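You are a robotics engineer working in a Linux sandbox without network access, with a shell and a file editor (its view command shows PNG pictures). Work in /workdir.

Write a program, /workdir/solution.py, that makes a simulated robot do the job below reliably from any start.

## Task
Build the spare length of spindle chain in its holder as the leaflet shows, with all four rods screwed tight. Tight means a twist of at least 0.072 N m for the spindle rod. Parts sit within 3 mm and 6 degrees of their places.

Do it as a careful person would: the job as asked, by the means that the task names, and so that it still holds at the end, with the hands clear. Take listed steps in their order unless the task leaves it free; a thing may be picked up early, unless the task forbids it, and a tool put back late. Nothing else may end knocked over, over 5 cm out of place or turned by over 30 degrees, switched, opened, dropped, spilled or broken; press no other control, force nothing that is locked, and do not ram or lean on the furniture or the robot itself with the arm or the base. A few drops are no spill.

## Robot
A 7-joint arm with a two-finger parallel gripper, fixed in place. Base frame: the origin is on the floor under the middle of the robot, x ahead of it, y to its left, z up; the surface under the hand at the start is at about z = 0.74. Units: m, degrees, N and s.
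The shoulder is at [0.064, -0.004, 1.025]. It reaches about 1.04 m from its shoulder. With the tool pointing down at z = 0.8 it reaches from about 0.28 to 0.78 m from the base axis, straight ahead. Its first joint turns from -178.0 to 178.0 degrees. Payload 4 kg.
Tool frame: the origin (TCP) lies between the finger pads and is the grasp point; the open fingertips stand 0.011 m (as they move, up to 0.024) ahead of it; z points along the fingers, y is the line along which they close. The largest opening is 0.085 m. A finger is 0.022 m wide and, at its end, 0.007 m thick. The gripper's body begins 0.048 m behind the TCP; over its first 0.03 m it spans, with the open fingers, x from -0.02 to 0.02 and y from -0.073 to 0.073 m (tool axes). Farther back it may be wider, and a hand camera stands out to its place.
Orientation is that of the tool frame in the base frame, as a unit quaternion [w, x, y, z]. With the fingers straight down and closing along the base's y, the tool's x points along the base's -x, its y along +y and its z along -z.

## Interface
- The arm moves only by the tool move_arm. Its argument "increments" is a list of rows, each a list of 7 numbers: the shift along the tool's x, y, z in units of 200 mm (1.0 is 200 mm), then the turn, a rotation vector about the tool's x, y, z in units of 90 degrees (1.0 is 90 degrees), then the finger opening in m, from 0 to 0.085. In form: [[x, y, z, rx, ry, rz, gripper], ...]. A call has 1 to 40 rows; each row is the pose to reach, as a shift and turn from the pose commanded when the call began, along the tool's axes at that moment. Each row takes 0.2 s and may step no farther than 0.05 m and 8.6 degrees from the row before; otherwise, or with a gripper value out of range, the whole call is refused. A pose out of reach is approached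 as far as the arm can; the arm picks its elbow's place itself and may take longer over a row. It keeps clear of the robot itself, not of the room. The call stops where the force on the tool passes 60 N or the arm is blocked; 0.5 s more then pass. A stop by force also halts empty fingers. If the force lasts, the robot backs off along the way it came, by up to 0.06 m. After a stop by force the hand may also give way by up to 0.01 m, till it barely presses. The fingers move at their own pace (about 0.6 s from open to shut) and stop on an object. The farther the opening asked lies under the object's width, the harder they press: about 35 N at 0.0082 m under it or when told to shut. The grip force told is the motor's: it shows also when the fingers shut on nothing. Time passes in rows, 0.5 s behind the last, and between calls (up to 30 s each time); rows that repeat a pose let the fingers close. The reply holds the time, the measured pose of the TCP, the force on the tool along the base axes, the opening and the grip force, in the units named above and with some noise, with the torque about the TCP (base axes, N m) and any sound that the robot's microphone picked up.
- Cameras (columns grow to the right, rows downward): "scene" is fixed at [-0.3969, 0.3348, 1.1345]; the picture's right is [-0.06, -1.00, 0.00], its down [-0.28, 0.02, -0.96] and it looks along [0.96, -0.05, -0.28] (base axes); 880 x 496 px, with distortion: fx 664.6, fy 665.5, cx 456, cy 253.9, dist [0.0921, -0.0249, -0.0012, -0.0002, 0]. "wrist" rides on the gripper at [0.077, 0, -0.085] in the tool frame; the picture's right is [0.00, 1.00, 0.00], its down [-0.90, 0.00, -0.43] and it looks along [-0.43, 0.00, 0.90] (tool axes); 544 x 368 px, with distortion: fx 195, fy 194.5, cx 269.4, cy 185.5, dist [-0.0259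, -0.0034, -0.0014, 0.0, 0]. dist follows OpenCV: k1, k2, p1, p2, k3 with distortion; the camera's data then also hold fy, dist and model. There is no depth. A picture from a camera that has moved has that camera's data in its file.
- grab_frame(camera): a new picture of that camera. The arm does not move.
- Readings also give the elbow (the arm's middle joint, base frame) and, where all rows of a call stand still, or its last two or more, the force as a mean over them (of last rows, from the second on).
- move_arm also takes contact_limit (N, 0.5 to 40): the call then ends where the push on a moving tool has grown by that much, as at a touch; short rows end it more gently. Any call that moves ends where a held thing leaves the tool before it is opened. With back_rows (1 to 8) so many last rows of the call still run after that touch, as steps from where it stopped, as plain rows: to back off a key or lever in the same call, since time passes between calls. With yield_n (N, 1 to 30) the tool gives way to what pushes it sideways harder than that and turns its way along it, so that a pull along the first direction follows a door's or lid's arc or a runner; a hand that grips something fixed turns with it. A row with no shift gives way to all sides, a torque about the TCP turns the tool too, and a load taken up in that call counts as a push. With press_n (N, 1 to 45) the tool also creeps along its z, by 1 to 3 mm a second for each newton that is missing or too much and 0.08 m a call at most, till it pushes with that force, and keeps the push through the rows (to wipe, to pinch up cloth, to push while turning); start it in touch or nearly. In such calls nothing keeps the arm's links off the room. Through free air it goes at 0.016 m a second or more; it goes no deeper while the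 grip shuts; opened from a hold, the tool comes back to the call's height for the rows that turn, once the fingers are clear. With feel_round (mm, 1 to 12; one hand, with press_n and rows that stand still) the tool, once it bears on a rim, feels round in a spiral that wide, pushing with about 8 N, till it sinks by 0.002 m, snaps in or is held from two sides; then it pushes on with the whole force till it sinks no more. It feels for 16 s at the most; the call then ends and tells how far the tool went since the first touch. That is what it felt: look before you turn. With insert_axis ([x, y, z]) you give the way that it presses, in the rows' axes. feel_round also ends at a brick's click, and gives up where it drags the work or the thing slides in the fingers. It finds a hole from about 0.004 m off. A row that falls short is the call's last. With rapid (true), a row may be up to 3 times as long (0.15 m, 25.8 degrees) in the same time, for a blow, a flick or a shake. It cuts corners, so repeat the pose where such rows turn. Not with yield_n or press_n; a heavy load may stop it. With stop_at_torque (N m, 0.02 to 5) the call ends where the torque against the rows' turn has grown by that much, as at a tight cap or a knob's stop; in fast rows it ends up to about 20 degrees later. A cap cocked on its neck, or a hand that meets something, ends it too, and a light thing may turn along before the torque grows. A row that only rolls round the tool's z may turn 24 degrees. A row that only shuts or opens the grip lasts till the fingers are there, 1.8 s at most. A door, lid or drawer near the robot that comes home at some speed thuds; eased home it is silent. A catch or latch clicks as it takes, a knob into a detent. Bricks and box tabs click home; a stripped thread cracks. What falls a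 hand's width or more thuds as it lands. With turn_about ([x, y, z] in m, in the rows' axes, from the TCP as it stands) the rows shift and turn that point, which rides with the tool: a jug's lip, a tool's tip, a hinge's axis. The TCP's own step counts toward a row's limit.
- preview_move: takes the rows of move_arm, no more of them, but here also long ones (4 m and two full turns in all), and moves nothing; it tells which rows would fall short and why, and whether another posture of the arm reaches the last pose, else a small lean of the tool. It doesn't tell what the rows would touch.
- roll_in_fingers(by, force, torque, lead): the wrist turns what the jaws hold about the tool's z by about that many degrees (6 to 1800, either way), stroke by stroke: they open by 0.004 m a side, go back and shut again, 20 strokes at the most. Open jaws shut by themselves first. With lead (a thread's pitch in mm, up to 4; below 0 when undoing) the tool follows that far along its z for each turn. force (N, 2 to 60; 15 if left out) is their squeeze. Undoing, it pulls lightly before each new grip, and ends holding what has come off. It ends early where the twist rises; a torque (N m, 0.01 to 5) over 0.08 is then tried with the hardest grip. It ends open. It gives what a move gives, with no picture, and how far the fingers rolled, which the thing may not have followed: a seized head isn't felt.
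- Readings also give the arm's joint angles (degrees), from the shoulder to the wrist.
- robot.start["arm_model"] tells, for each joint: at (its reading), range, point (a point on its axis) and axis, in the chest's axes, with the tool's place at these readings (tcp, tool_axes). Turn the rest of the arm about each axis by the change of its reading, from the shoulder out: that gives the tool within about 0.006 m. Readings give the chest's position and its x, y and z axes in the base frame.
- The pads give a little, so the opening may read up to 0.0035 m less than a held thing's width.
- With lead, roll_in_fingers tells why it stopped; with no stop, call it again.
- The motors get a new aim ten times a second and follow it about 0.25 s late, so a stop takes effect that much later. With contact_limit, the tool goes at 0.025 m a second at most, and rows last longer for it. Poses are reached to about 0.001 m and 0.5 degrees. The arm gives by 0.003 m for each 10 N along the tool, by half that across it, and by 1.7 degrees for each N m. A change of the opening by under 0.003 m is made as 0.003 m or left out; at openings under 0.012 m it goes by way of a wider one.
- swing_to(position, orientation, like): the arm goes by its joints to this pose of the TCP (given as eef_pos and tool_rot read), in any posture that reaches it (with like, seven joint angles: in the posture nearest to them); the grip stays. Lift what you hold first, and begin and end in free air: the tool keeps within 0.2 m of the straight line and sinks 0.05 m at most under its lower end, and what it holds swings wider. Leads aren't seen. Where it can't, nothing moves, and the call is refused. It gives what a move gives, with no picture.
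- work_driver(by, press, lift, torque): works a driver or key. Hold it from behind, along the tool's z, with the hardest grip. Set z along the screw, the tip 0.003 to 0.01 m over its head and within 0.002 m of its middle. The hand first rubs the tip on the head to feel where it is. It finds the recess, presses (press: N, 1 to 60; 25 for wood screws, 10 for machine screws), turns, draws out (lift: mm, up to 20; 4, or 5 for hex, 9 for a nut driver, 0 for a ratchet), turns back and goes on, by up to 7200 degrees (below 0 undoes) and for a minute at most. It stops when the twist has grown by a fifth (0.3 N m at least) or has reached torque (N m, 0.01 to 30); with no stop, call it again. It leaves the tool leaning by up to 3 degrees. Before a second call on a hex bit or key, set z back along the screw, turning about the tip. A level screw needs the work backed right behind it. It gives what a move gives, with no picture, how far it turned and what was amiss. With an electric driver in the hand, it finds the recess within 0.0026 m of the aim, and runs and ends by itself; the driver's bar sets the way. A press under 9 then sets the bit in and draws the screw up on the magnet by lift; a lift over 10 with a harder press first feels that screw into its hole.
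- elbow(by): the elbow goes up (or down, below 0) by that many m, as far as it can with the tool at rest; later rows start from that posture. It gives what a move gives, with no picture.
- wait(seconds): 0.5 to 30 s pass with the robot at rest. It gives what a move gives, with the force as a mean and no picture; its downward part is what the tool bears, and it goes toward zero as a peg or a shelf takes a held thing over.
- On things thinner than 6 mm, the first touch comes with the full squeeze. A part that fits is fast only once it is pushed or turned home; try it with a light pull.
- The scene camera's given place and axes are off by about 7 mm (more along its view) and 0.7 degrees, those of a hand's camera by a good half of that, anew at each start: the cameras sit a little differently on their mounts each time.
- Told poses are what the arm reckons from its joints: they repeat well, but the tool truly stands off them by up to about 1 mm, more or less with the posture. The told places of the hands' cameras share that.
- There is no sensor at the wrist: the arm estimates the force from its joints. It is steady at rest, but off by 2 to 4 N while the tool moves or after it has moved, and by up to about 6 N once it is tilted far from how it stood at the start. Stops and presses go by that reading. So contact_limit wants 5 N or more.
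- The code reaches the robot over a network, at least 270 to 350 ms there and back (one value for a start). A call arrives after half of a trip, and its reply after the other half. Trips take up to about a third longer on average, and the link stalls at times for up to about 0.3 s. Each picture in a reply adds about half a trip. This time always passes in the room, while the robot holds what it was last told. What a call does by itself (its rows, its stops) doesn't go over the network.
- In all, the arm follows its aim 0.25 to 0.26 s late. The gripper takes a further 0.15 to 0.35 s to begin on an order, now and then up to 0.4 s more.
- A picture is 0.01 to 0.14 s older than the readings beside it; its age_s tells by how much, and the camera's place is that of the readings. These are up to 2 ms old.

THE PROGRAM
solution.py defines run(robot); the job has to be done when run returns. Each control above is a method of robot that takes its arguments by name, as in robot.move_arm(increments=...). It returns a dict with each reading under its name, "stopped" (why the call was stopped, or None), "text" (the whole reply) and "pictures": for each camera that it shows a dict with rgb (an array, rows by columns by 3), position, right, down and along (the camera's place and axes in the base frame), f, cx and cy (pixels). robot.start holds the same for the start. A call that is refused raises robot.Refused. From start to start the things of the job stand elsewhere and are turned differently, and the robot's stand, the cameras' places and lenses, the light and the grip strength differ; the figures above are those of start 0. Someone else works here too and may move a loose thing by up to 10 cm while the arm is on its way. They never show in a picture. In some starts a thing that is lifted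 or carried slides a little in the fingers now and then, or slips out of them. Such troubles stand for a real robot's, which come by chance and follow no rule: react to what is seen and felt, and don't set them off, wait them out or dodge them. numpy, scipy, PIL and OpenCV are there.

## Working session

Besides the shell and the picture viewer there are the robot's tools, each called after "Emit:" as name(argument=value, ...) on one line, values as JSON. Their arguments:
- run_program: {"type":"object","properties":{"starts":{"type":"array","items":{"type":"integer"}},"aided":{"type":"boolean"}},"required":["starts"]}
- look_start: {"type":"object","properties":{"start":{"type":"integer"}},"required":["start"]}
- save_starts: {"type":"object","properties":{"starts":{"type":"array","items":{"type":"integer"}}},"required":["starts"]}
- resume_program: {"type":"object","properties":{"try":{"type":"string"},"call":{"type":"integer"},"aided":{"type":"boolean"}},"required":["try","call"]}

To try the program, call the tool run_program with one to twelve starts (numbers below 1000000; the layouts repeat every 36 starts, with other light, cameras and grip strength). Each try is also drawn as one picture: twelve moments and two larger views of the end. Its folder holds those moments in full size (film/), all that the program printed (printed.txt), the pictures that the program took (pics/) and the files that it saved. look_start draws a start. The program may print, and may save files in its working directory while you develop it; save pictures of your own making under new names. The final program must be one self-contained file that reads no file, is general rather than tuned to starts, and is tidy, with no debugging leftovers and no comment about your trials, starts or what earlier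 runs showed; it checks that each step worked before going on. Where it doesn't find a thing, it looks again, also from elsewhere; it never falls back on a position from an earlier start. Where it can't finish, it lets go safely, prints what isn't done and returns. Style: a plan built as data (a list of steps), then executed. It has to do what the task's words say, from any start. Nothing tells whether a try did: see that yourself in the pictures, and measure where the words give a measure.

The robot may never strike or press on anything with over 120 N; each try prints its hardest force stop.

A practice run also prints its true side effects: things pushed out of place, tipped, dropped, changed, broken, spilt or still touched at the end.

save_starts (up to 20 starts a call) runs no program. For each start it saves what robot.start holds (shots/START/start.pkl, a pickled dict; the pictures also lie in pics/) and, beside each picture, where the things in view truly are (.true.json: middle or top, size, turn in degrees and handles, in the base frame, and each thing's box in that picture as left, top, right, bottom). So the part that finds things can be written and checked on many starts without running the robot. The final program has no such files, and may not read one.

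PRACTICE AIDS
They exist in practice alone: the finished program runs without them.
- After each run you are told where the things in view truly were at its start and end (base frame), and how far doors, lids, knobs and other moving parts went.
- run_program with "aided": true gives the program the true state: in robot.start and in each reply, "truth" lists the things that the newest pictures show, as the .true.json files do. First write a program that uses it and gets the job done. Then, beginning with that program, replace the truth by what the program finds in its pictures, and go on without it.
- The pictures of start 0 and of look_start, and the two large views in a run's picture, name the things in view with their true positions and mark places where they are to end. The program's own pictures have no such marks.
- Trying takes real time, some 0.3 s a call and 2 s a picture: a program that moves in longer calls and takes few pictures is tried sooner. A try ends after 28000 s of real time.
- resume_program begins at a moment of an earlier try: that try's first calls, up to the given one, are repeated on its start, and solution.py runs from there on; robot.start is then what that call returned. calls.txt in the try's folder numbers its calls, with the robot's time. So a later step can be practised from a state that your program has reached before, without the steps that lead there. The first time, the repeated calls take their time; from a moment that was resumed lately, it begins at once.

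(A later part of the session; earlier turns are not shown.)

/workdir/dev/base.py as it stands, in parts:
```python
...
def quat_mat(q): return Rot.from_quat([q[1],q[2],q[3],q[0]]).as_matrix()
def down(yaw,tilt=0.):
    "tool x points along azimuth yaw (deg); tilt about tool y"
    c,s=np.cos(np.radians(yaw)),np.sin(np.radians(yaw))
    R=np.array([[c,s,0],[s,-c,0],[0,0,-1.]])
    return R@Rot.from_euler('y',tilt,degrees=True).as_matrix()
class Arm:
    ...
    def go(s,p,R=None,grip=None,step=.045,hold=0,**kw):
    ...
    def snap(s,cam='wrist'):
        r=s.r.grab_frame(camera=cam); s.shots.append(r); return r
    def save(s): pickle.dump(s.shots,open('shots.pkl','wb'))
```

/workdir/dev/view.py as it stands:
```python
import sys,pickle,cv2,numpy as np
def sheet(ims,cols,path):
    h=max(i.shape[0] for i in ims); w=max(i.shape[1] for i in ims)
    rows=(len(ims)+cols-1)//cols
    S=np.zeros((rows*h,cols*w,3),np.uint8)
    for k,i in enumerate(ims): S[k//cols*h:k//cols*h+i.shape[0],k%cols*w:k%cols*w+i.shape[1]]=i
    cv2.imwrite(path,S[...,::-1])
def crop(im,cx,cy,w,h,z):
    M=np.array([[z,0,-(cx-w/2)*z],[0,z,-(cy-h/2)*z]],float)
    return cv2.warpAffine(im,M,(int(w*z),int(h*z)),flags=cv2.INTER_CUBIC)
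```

View /workdir/pics/a.png

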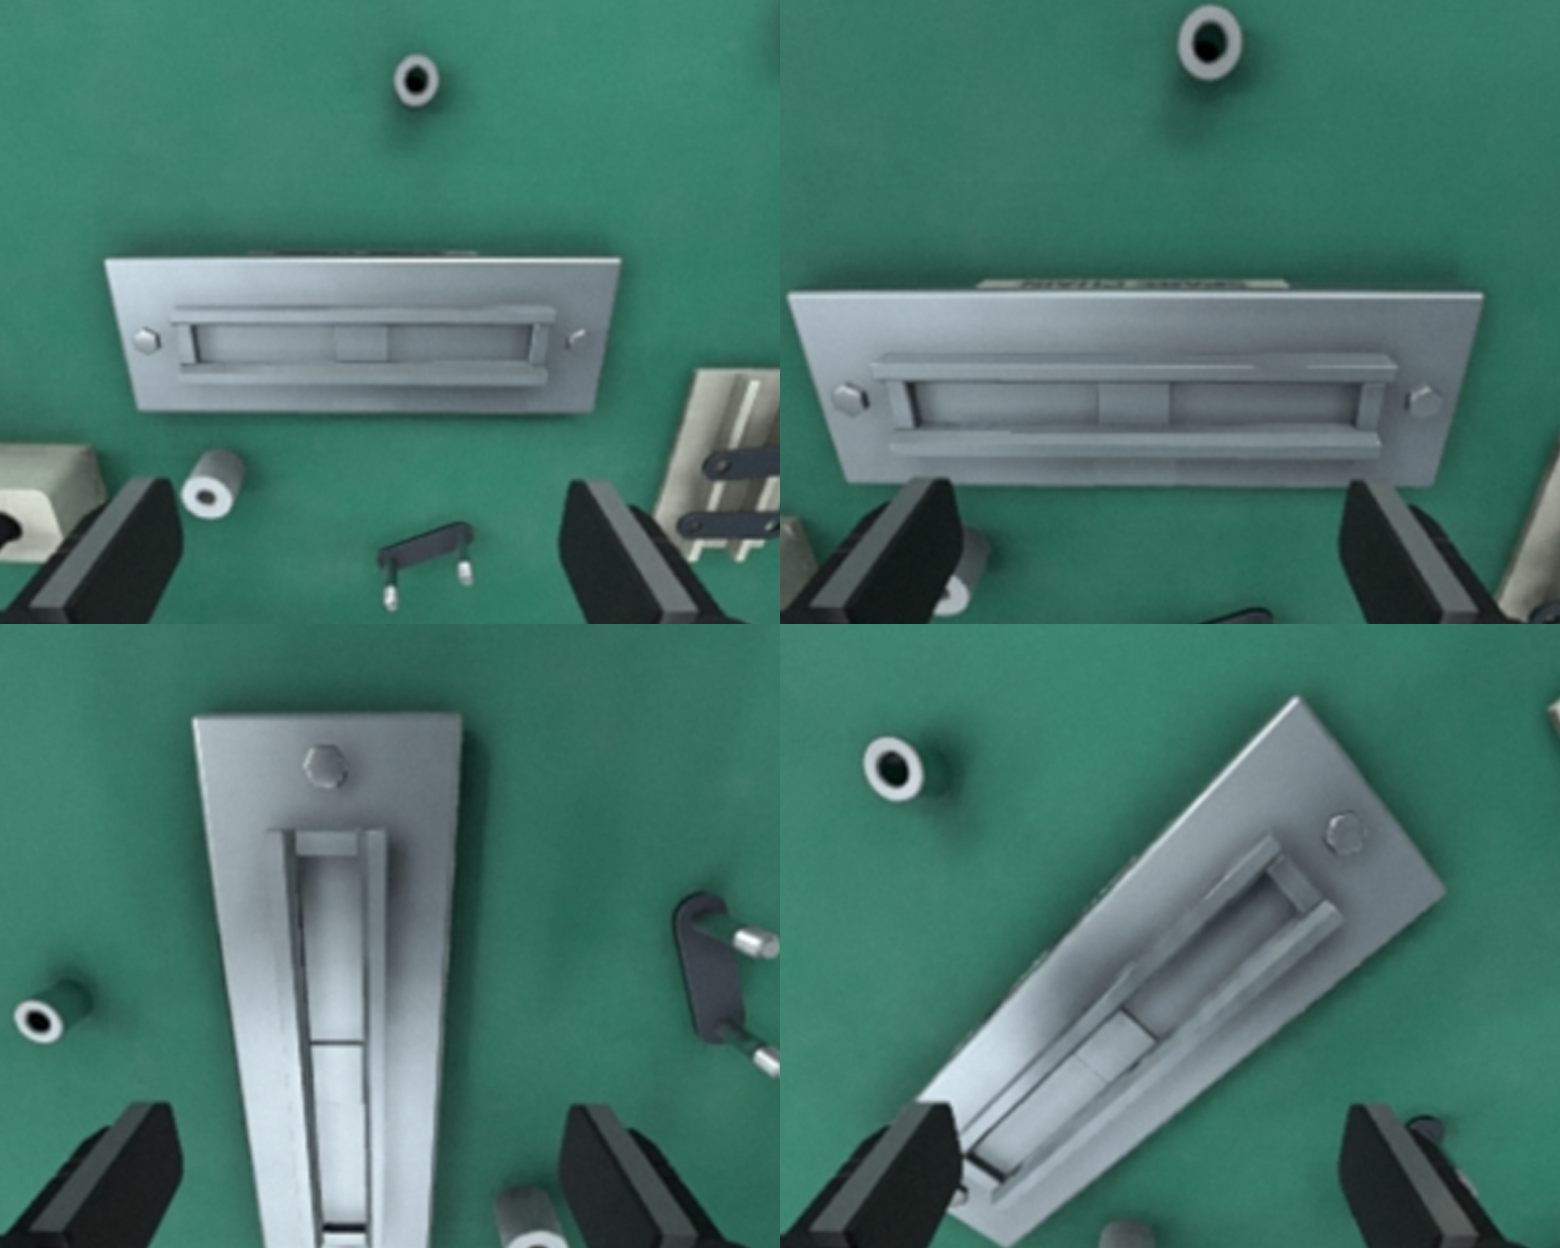

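View /workdir/pics/b.png

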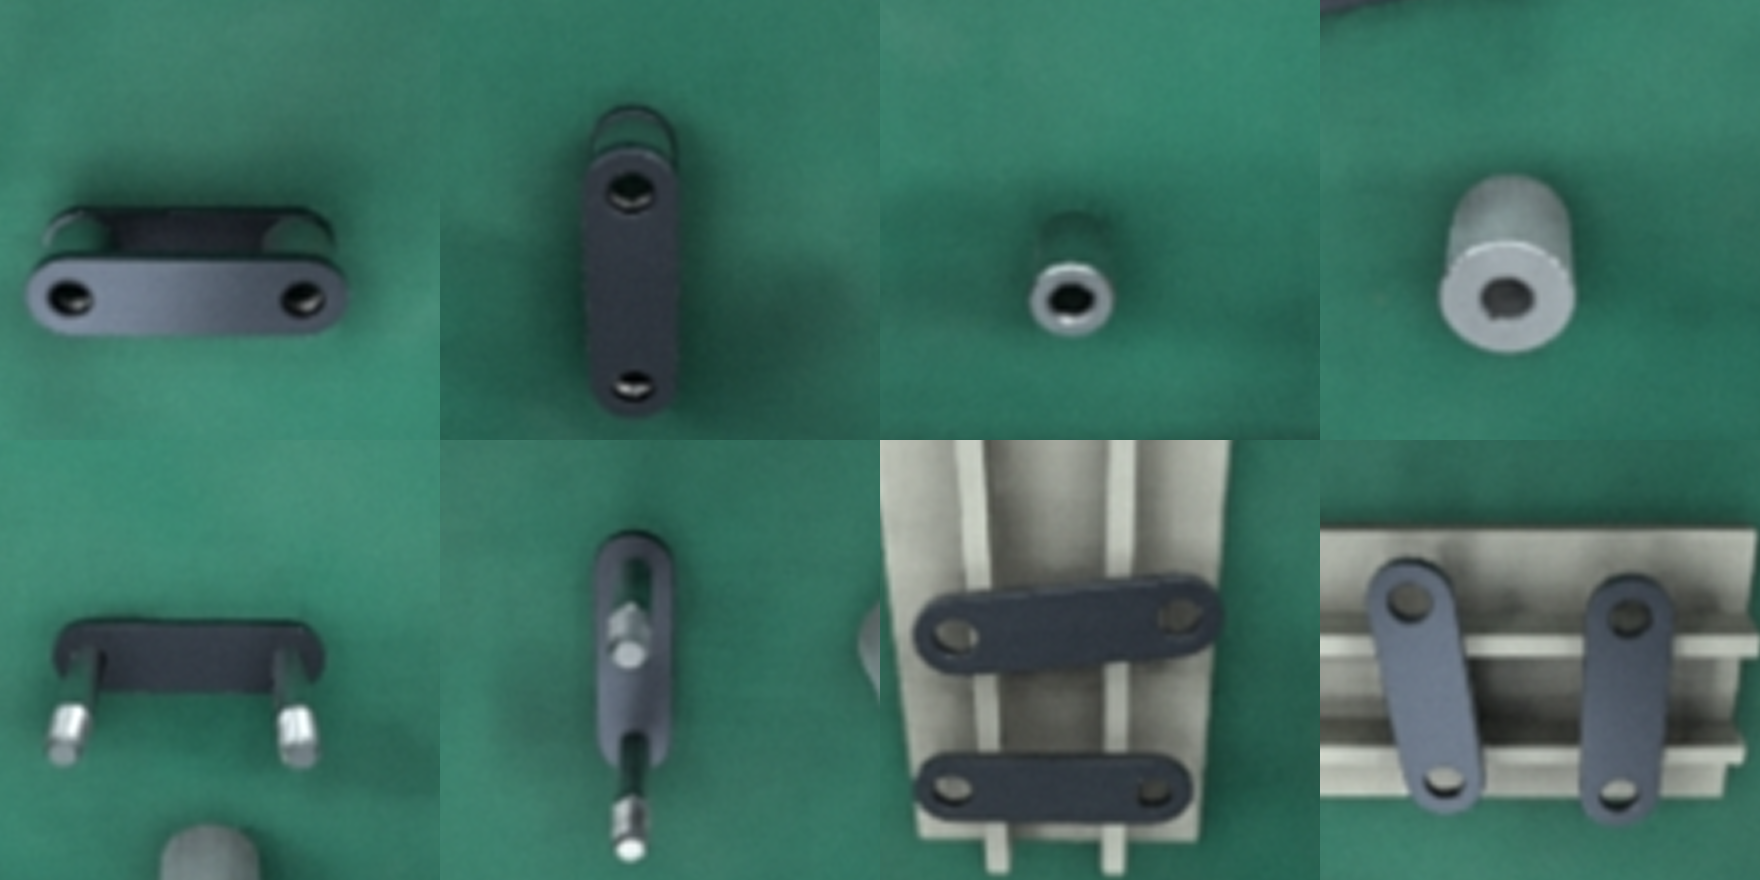

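View /workdir/pics/c.png

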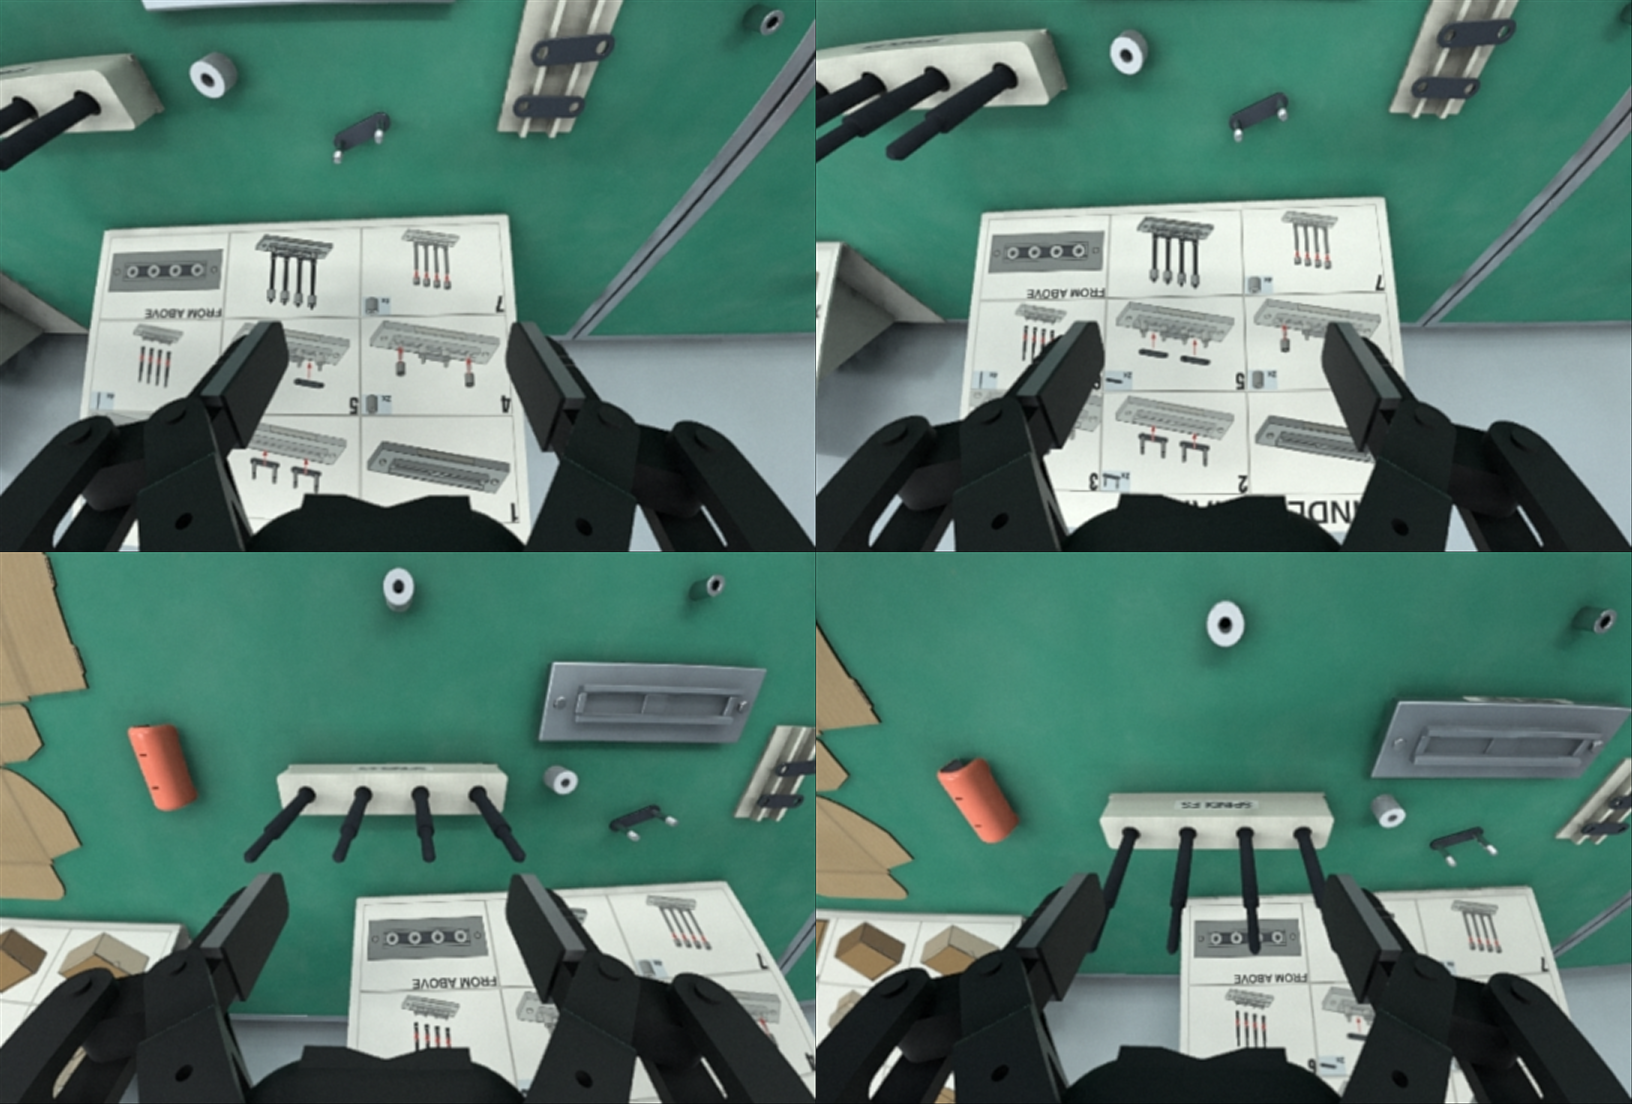

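View /workdir/runs/003_start0/film.png

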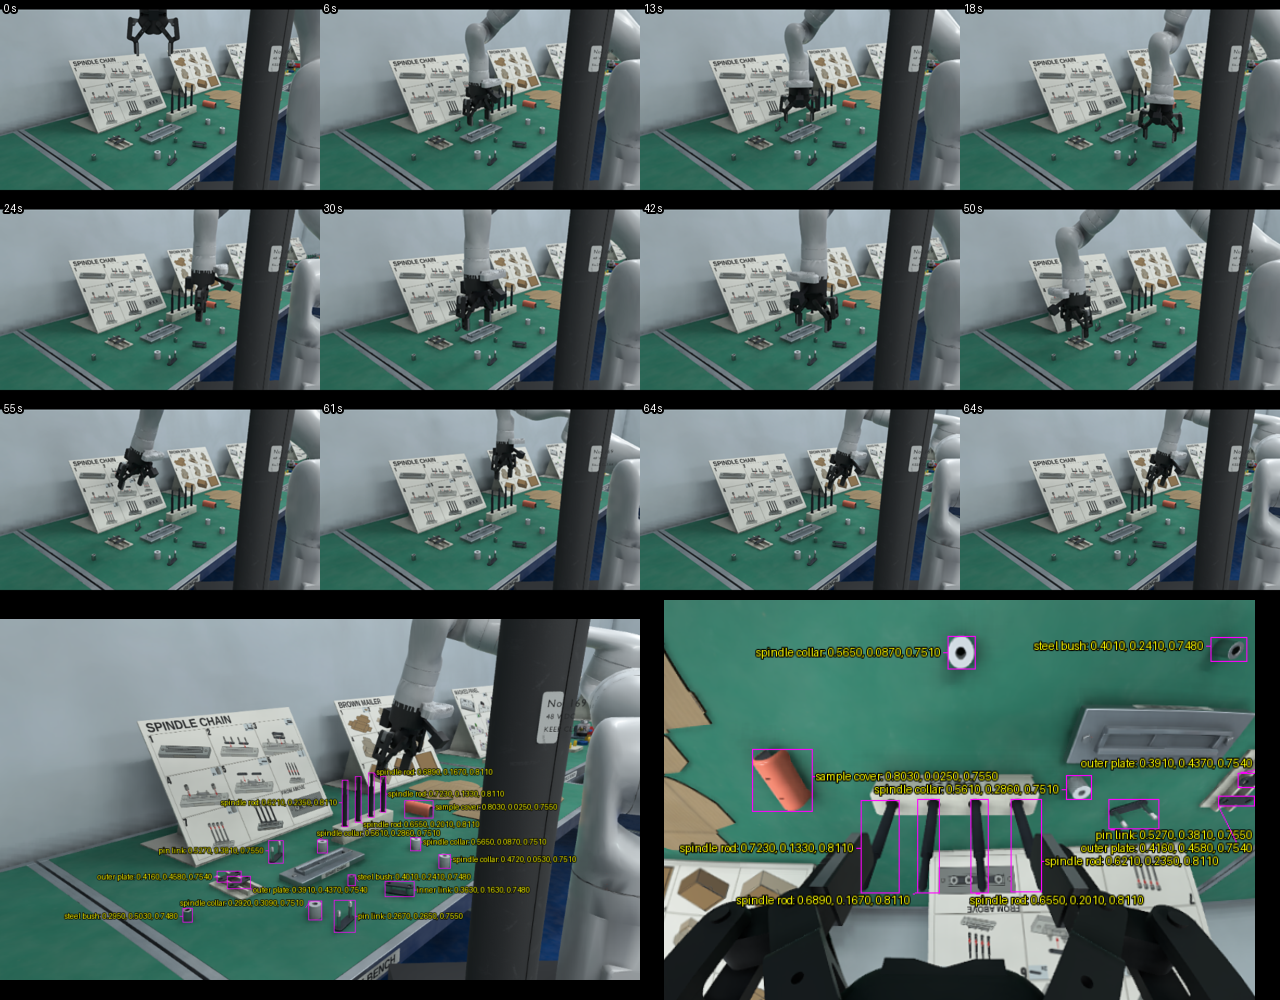

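```bash
cd /workdir; ls runs/003_start0/film; python3 -c "
import pickle,numpy as np
for i in range(0,36,3):
    s=pickle.load(open(f'shots/{i}/start.pkl','rb')); w=s['pictures']['wrist']
    print(i,w['f'],w['fy'],w['cx'],w['cy'],w['dist'],(w['position']-s['eef_pos']).round(4),w['along'],s['joint angles'])
S=pickle.load(open('runs/003_start0/shots.pkl','rb'))
print(S[3]['truth'][:2]); print({k:v for k,v in S[3]['pictures']['wrist'].items() if k!='rgb'})
"; which gcc g++ cc; python3 -c "import torch" ; python3 -c "import mujoco"; python3 -c "import numba"; python3 -c "import sklearn"; python3 -c "import matplotlib"
```

```text
00_0s.png
01_6s.png
02_13s.png
03_18s.png
04_24s.png
05_30s.png
06_42s.png
07_50s.png
08_55s.png
09_61s.png
10_64s.png
11_64s.png
0 195.0 194.5 269.4 185.5 [-0.0259 -0.0034 -0.0014  0.      0.    ] [-0.077  -0.0003  0.0849] [ 0.4292 -0.     -0.9032] [48.3, 15.1, -1.2, 85.7, 0.3, 79.1, 130.6]
3 195.0 194.5 269.4 185.5 [-0.0259 -0.0034 -0.0014  0.      0.    ] [-0.0764 -0.0004  0.0854] [ 0.4307 -0.0012 -0.9024] [-45.5, 39.3, -92.3, 85.0, 39.5, 95.4, 136.9]
6 195.0 194.5 269.4 185.5 [-0.0259 -0.0034 -0.0014  0.      0.    ] [-0.0763 -0.0005  0.0829] [ 0.4305 -0.0019 -0.9026] [45.7, 14.3, -5.3, 89.5, 1.5, 76.4, 129.0]
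9 195.0 194.5 269.4 185.5 [-0.0259 -0.0034 -0.0014  0.      0.    ] [-0.077   0.0004  0.0852] [ 4.303e-01  2.000e-04 -9.027e-01] [-23.8, 24.6, -61.9, 91.1, 22.1, 77.6, 139.3]
12 195.0 194.5 269.4 185.5 [-0.0259 -0.0034 -0.0014  0.      0.    ] [-0.0765  0.0004  0.0852] [ 0.4309 -0.0036 -0.9024] [132.0, -40.9, 84.3, 91.0, 40.8, 93.1, 133.0]
15 195.0 194.5 269.4 185.5 [-0.0259 -0.0034 -0.0014  0.      0.    ] [-0.0775  0.0001  0.0852] [ 0.43    0.0014 -0.9028] [61.7, 21.9, -1.0, 83.2, 0.3, 74.9, 117.3]
18 195.0 194.5 269.4 185.5 [-0.0259 -0.0034 -0.0014  0.      0.    ] [-0.0774  0.      0.0853] [ 0.4305 -0.0027 -0.9026] [-5.3, 20.1, -41.3, 94.4, 14.0, 70.7, 140.9]
21 195.0 194.5 269.4 185.5 [-0.0259 -0.0034 -0.0014  0.      0.    ] [-0.0766 -0.0004  0.0851] [ 4.310e-01 -2.000e-04 -9.024e-01] [-27.5, 35.9, -52.9, 81.5, 28.7, 76.7, 153.4]
24 195.0 194.5 269.4 185.5 [-0.0259 -0.0034 -0.0014  0.      0.    ] [-0.0766  0.0001  0.0852] [ 4.311e-01  3.000e-04 -9.023e-01] [70.4, 17.4, -0.7, 80.7, 0.2, 81.8, 108.9]
27 195.0 194.5 269.4 185.5 [-0.0259 -0.0034 -0.0014  0.      0.    ] [-0.0772 -0.0004  0.0854] [ 4.302e-01 -8.000e-04 -9.027e-01] [74.0, 19.4, -5.2, 84.7, 1.8, 76.0, 100.6]
30 195.0 194.5 269.4 185.5 [-0.0259 -0.0034 -0.0014  0.      0.    ] [-0.0763 -0.0002  0.085 ] [ 0.4304  0.0016 -0.9026] [-21.3, 38.6, -55.8, 79.3, 31.7, 78.5, 145.2]
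33 195.0 194.5 269.4 185.5 [-0.0259 -0.0034 -0.0014  0.      0.    ] [-0.0761  0.0001  0.0853] [ 4.305e-01 -6.000e-04 -9.026e-01] [-30.9, 37.3, -55.4, 82.3, 30.8, 76.4, 153.8]
[{'name': 'inner link', 'centre': [0.363, 0.163, 0.748], 'size': [0.049, 0.014, 0.017], 'yaw': -109.0, 'tilt': 0, 'foot_top_z': [0.74, 0.757]}, {'name': 'pin link', 'centre': [0.527, 0.381, 0.755], 'size': [0.049, 0.014, 0.031], 'yaw': -20.0, 'tilt': 0, 'foot_top_z': [0.74, 0.771]}]
{'position': array([0.419 , 0.3511, 0.8853]), 'right': array([ 0.7063,  0.7079, -0.003 ]), 'down': array([ 0.6402, -0.6368,  0.4298]), 'along': array([ 0.3023, -0.3055, -0.9029]), 'f': 195.0, 'cx': 269.4, 'cy': 185.5, 'fy': 194.5, 'dist': array([-0.0259, -0.0034, -0.0014,  0.    ,  0.    ]), 'model': 'radial', 'age_s': 0.022}which: no gcc in (/usr/local/sbin:/usr/local/bin:/usr/sbin:/usr/bin:/sbin:/bin)
which: no g++ in (/usr/local/sbin:/usr/local/bin:/usr/sbin:/usr/bin:/sbin:/bin)
which: no cc in (/usr/local/sbin:/usr/local/bin:/usr/sbin:/usr/bin:/sbin:/bin)
Traceback (most recent call last):
  File "<string>", line 1, in <module>
    import torch
ModuleNotFoundError: No module named 'torch'
Traceback (most recent call last):
  File "<string>", line 1, in <module>
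    import numba
ModuleNotFoundError: No module named 'numba'
Traceback (most recent call last):
  File "<string>", line 1, in <module>
    import sklearn
ModuleNotFoundError: No module named 'sklearn'
Traceback (most recent call last):
  File "<string>", line 1, in <module>
    import matplotlib
ModuleNotFoundError: No module named 'matplotlib'
```

```bash
cd /workdir; python3 -c "
import sys; sys.path.insert(0,'dev')
from view import *
from base import *
ims=[];P=[]
for i in range(36):
    s=pickle.load(open(f'shots/{i}/start.pkl','rb')); w=s['pictures']['wrist']
    R=quat_mat(s['tool_rot']); o=R.T@(w['position']-s['eef_pos']); P.append([*o,*(R.T@w['along'])])
    if abs(s['opening']-.085)>.001 or abs(o[2]+.0852)>.0005 or w['f']!=195: print(i,s['opening'],o.round(4),w['f'],w['cx'],w['dist'])
    ims.append(cv2.resize(w['rgb'],None,fx=.5,fy=.5,interpolation=cv2.INTER_AREA))
print(np.median(P,0),np.std(P,0))
sheet(ims[12:],6,'pics/a.png')
"
```

```text
2 0.0853 [ 0.0808 -0.0001 -0.0837] 195.0 269.4 [-0.0259 -0.0034 -0.0014  0.      0.    ]
6 0.0853 [ 0.0763 -0.0007 -0.0829] 195.0 269.4 [-0.0259 -0.0034 -0.0014  0.      0.    ]
16 0.0851 [ 0.0762 -0.0006 -0.0847] 195.0 269.4 [-0.0259 -0.0034 -0.0014  0.      0.    ]
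[ 7.67640457e-02 -5.26146714e-05 -8.52000000e-02 -4.30400000e-01
  0.00000000e+00  9.02620444e-01] [0.00082339 0.00040599 0.00048513 0.00086484 0.00081249 0.00041418]
```

View /workdir/pics/a.png

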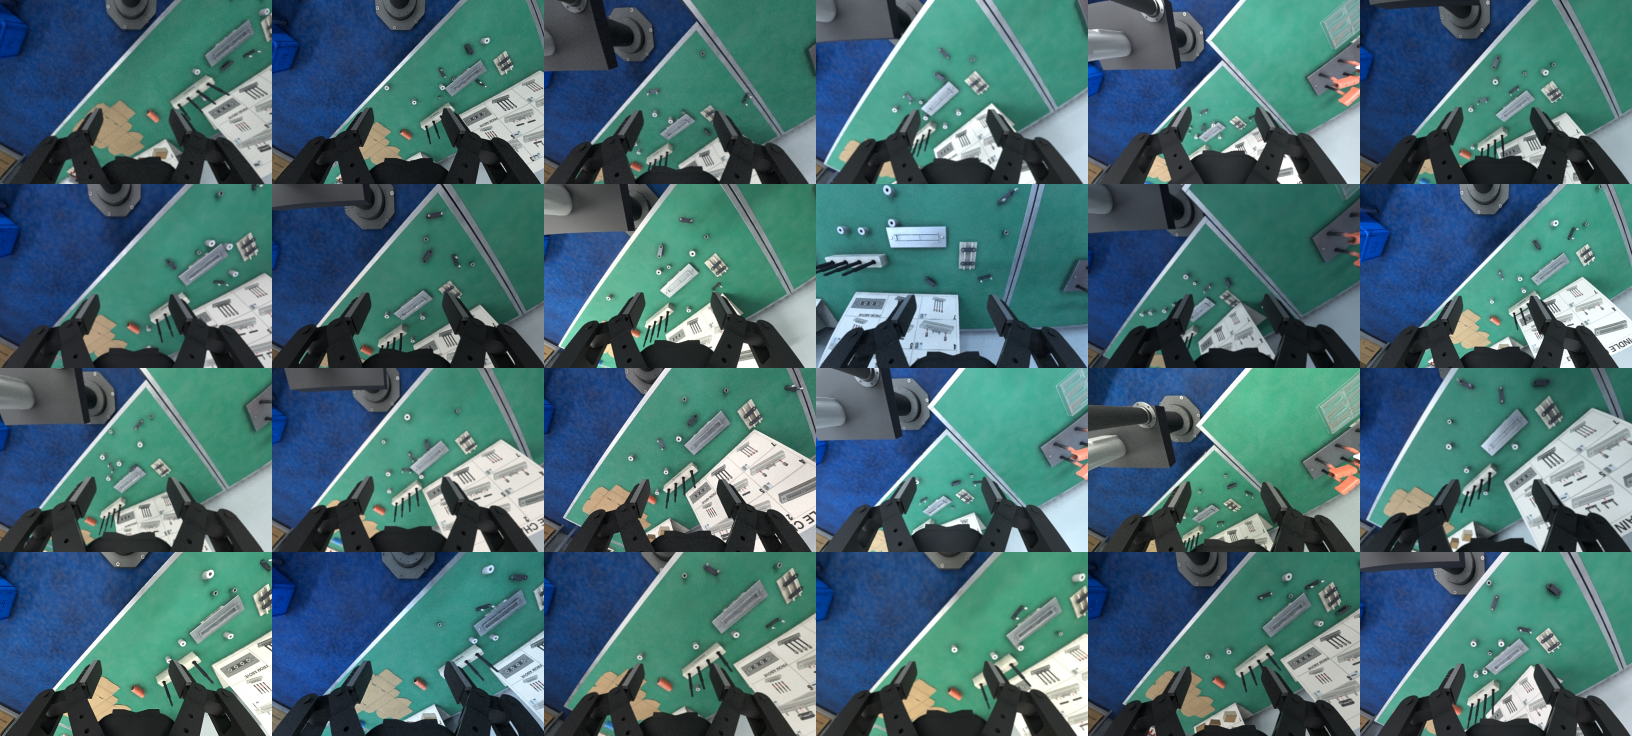

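```bash
cd /workdir; python3 -c "
import sys,json; sys.path.insert(0,'dev')
from view import *
from base import *
from scipy.optimize import least_squares
ims=[]
for i in range(36):
    s=pickle.load(open(f'shots/{i}/start.pkl','rb')); w=s['pictures']['wrist']
    if i in (0,2,6,11,16,28): ims.append(crop(w['rgb'],272,250,260,110,3))
    T=[t for t in json.load(open(f'shots/{i}/pics/000_wrist.true.json'))['things'] if t['name'] in('steel bush','spindle collar','inner link','outer plate')]
    X=np.array([t['centre'] for t in T]); U=np.array([[(t['box'][0]+t['box'][2])/2,(t['box'][1]+t['box'][3])/2] for t in T])
    Rc=np.array([w['right'],w['down'],w['along']]); K=np.array([[w['f'],0,w['cx']],[0,w['fy'],w['cy']],[0,0,1]])
    u=cv2.projectPoints((X-w['position'])@Rc.T,np.zeros(3),np.zeros(3),K,w['dist'])[0][:,0]
    g=w['rgb'].astype(float).sum(2)
    print(i,len(T),(U-u).mean(0).round(1),(U-u).std(0).round(1),w['fy'],w['cy'],w['age_s'])
sheet(ims,2,'pics/a.png')
"
```

```text
Traceback (most recent call last):
  File "<string>", line 11, in <module>
    X=np.array([t['centre'] for t in T]); U=np.array([[(t['box'][0]+t['box'][2])/2,(t['box'][1]+t['box'][3])/2] for t in T])
                                                        ~^^^^^^^
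KeyError: 'box'
```

View /workdir/pics/a.png

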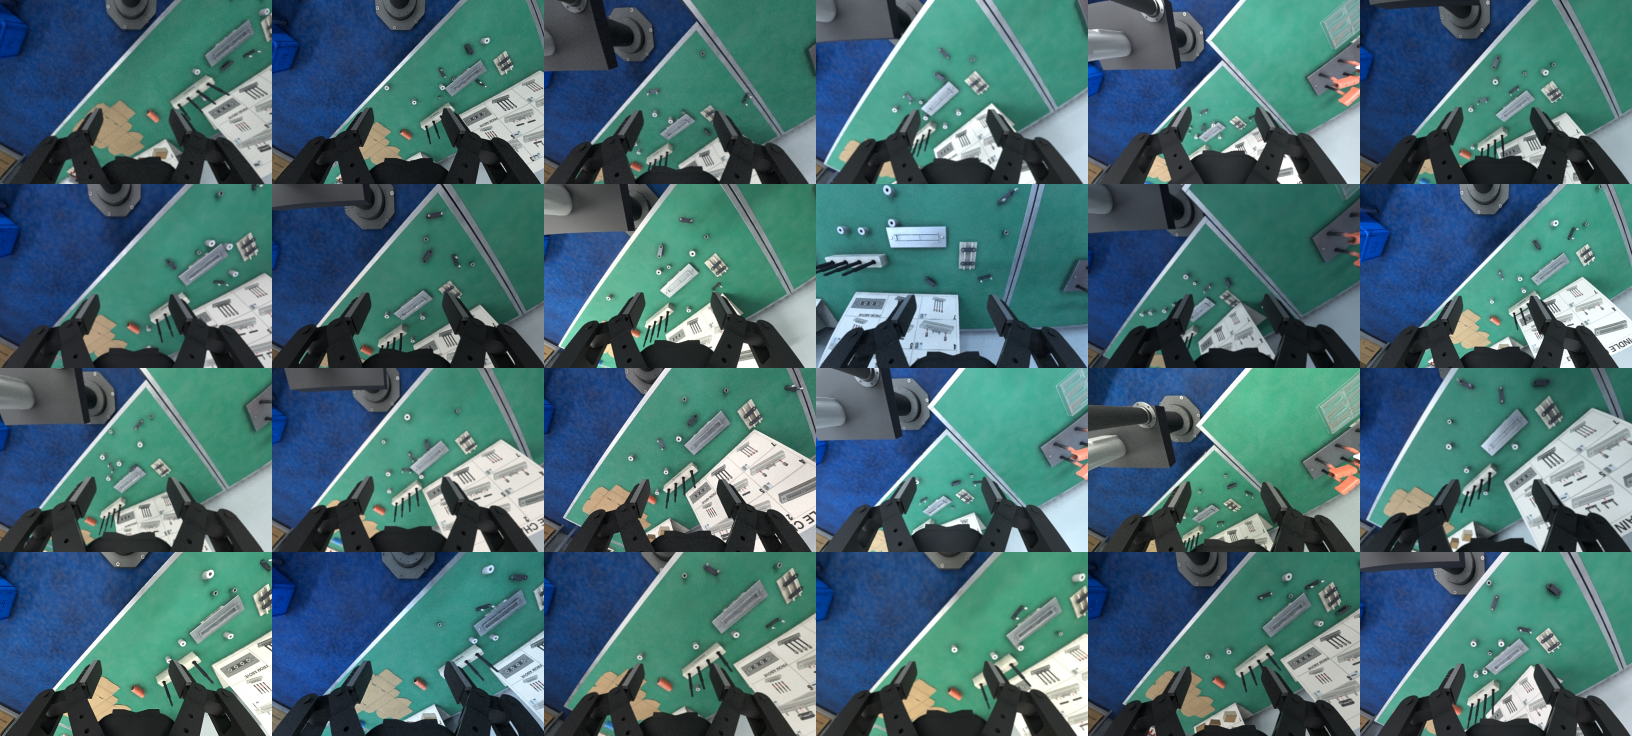

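```bash
cd /workdir; python3 -c "
import sys,json; sys.path.insert(0,'dev')
from view import *
from base import *
ims=[]
for i in range(36):
    s=pickle.load(open(f'shots/{i}/start.pkl','rb')); w=s['pictures']['wrist']
    if i in (0,2,6,11,16,28): ims.append(crop(w['rgb'],272,250,260,110,2))
    T=[t for t in json.load(open(f'shots/{i}/pics/000_wrist.true.json'))['things'] if t['name'] in('steel bush','spindle collar','inner link','outer plate') and 'box' in t]
    X=np.array([t['centre'] for t in T]); U=np.array([[(t['box'][0]+t['box'][2])/2,(t['box'][1]+t['box'][3])/2] for t in T])
    Rc=np.array([w['right'],w['down'],w['along']]); K=np.array([[w['f'],0,w['cx']],[0,w['fy'],w['cy']],[0,0,1]])
    u=cv2.projectPoints((X-w['position'])@Rc.T,np.zeros(3),np.zeros(3),K,w['dist'])[0][:,0]
    print(i,len(T),np.median(U-u,0).round(1),(U-u).std(0).round(1),end=' | ')
sheet(ims,2,'pics/a.png')
"
```

```text
0 8 [-0.6 -3.4] [1.6 0.9] | 1 7 [-0.9  1.4] [0.2 0.3] | 2 8 [-2.5 -4. ] [1.  0.7] | 3 9 [ 1.3 -2.7] [1.6 0.8] | 4 9 [0.8 2.6] [0.5 0.8] | 5 8 [ 2.6 -3.5] [0.7 1.1] | 6 9 [ 0.2 -0.6] [1.3 0.9] | 7 8 [ 0.8 -1.4] [0.4 0.3] | 8 6 [ 0.8 -1.3] [0.9 0.7] | 9 9 [0.6 2.9] [0.7 0.7] | 10 9 [ 2.2 -1.4] [0.6 0.9] | 11 7 [-1.6  0. ] [1.6 0.5] | 12 7 [-3.   5.6] [1.1 1.7] | 13 9 [0.6 0.2] [0.3 0.4] | 14 8 [1.5 0. ] [0.5 0.4] | 15 9 [1.5 0.4] [0.6 0.5] | 16 8 [-0.2 -2.4] [0.6 0.4] | 17 9 [ 1.5 -0.5] [0.5 0.5] | 18 9 [-0.7  1.3] [0.4 0.4] | 19 8 [ 1.6 -1.4] [2.  1.8] | 20 9 [-1.1 -0.3] [0.6 0.5] | 21 9 [-1.5  0.4] [1.8 1.1] | 22 9 [3.6 0.4] [0.4 0.3] | 23 9 [-0.   0.9] [0.4 0.5] | 24 9 [-2.3 -0.5] [0.6 0.6] | 25 9 [ 1.  -0.3] [0.4 0.3] | 26 9 [4.1 0.3] [0.6 0.5] | 27 6 [-1.6 -1. ] [0.7 0.4] | 28 7 [0.6 2.4] [0.7 0.5] | 29 9 [ 2.2 -0.2] [1.8 1.9] | 30 8 [-0.4 -0.7] [0.5 0.3] | 31 8 [ 4.1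 -1. ] [2.4 1.4] | 32 8 [-2.7  3.8] [2.2 1.9] | 33 7 [-2.3  0.4] [1.3 0.5] | 34 9 [4.3 2.1] [1.1 0.6] | 35 9 [4.5 0.2] [1.  0.7] | 
```

View /workdir/pics/a.png

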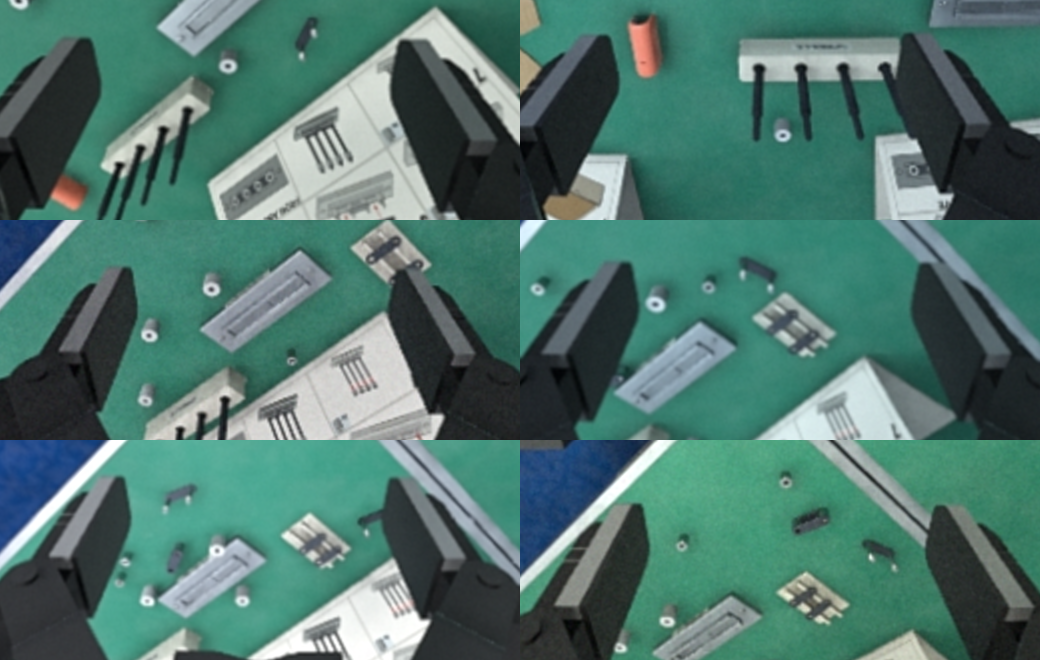

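```bash
cd /workdir; cat dev/base.py > solution.py; cat >> solution.py <<'E'
def run(robot):
    a=Arm(robot)
    rods=np.array([t['centre'] for t in robot.start['truth'] if t['name']=='spindle rod']).mean(0)[:2]
    u=np.array([-.7071,.7071]); v=np.array([.7071,.7071])
    H=rods+.22*u-.06*v
    def cam(yaw,tilt,d,roll=0):
        R=down(yaw,tilt)@Rot.from_euler('x',roll,degrees=True).as_matrix()
        p=np.array([*H,.75])-R@np.array([.03,0,d])
        a.go(p,R); r=a.snap(); r['read']=a.last; print(a.last['joint angles'],a.last["joints allow a turn about the tool's z of"] if "joints allow a turn about the tool's z of" in a.last else '')
    cam(180,0,.15); cam(190,0,.06); cam(180,-25,.08); cam(135,0,.06); cam(135,0,.07,20); cam(135,0,.07,-20); cam(90,0,.06); cam(45,0,.06); cam(45,0,.15); cam(45,-15,.09); cam(0,0,.07); cam(-45,0,.06); cam(-90,0,.06)
    cam(0,0,.1); cam(90,0,.1); cam(135,0,.1)
    p=np.array([*H,.80]); a.go(p)
    print('small moves')
    for d in [(.3,0,0),(.3,0,0),(.3,0,0),(-.3,0,0),(-.3,0,0),(-.3,0,0),(-.3,0,0),(0,.5,0),(0,.5,0),(0,-.5,0),(0,-.5,0),(0,-.5,0),(0,0,-5),(0,0,-5),(0,0,5),(0,0,-5),(0,0,0),(0,0,0)]:
        p=p+np.array(d)/1000; a.go(p)
    a.go([*H,.83])
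    Q=H-.075*v-.03*u
    for g in (.085,.05,.02):
        a.go([*Q,.80],grip=g,hold=3); r=a.snap(); r['read']=a.last
    a.save()
E
```

```text
(no output)
```

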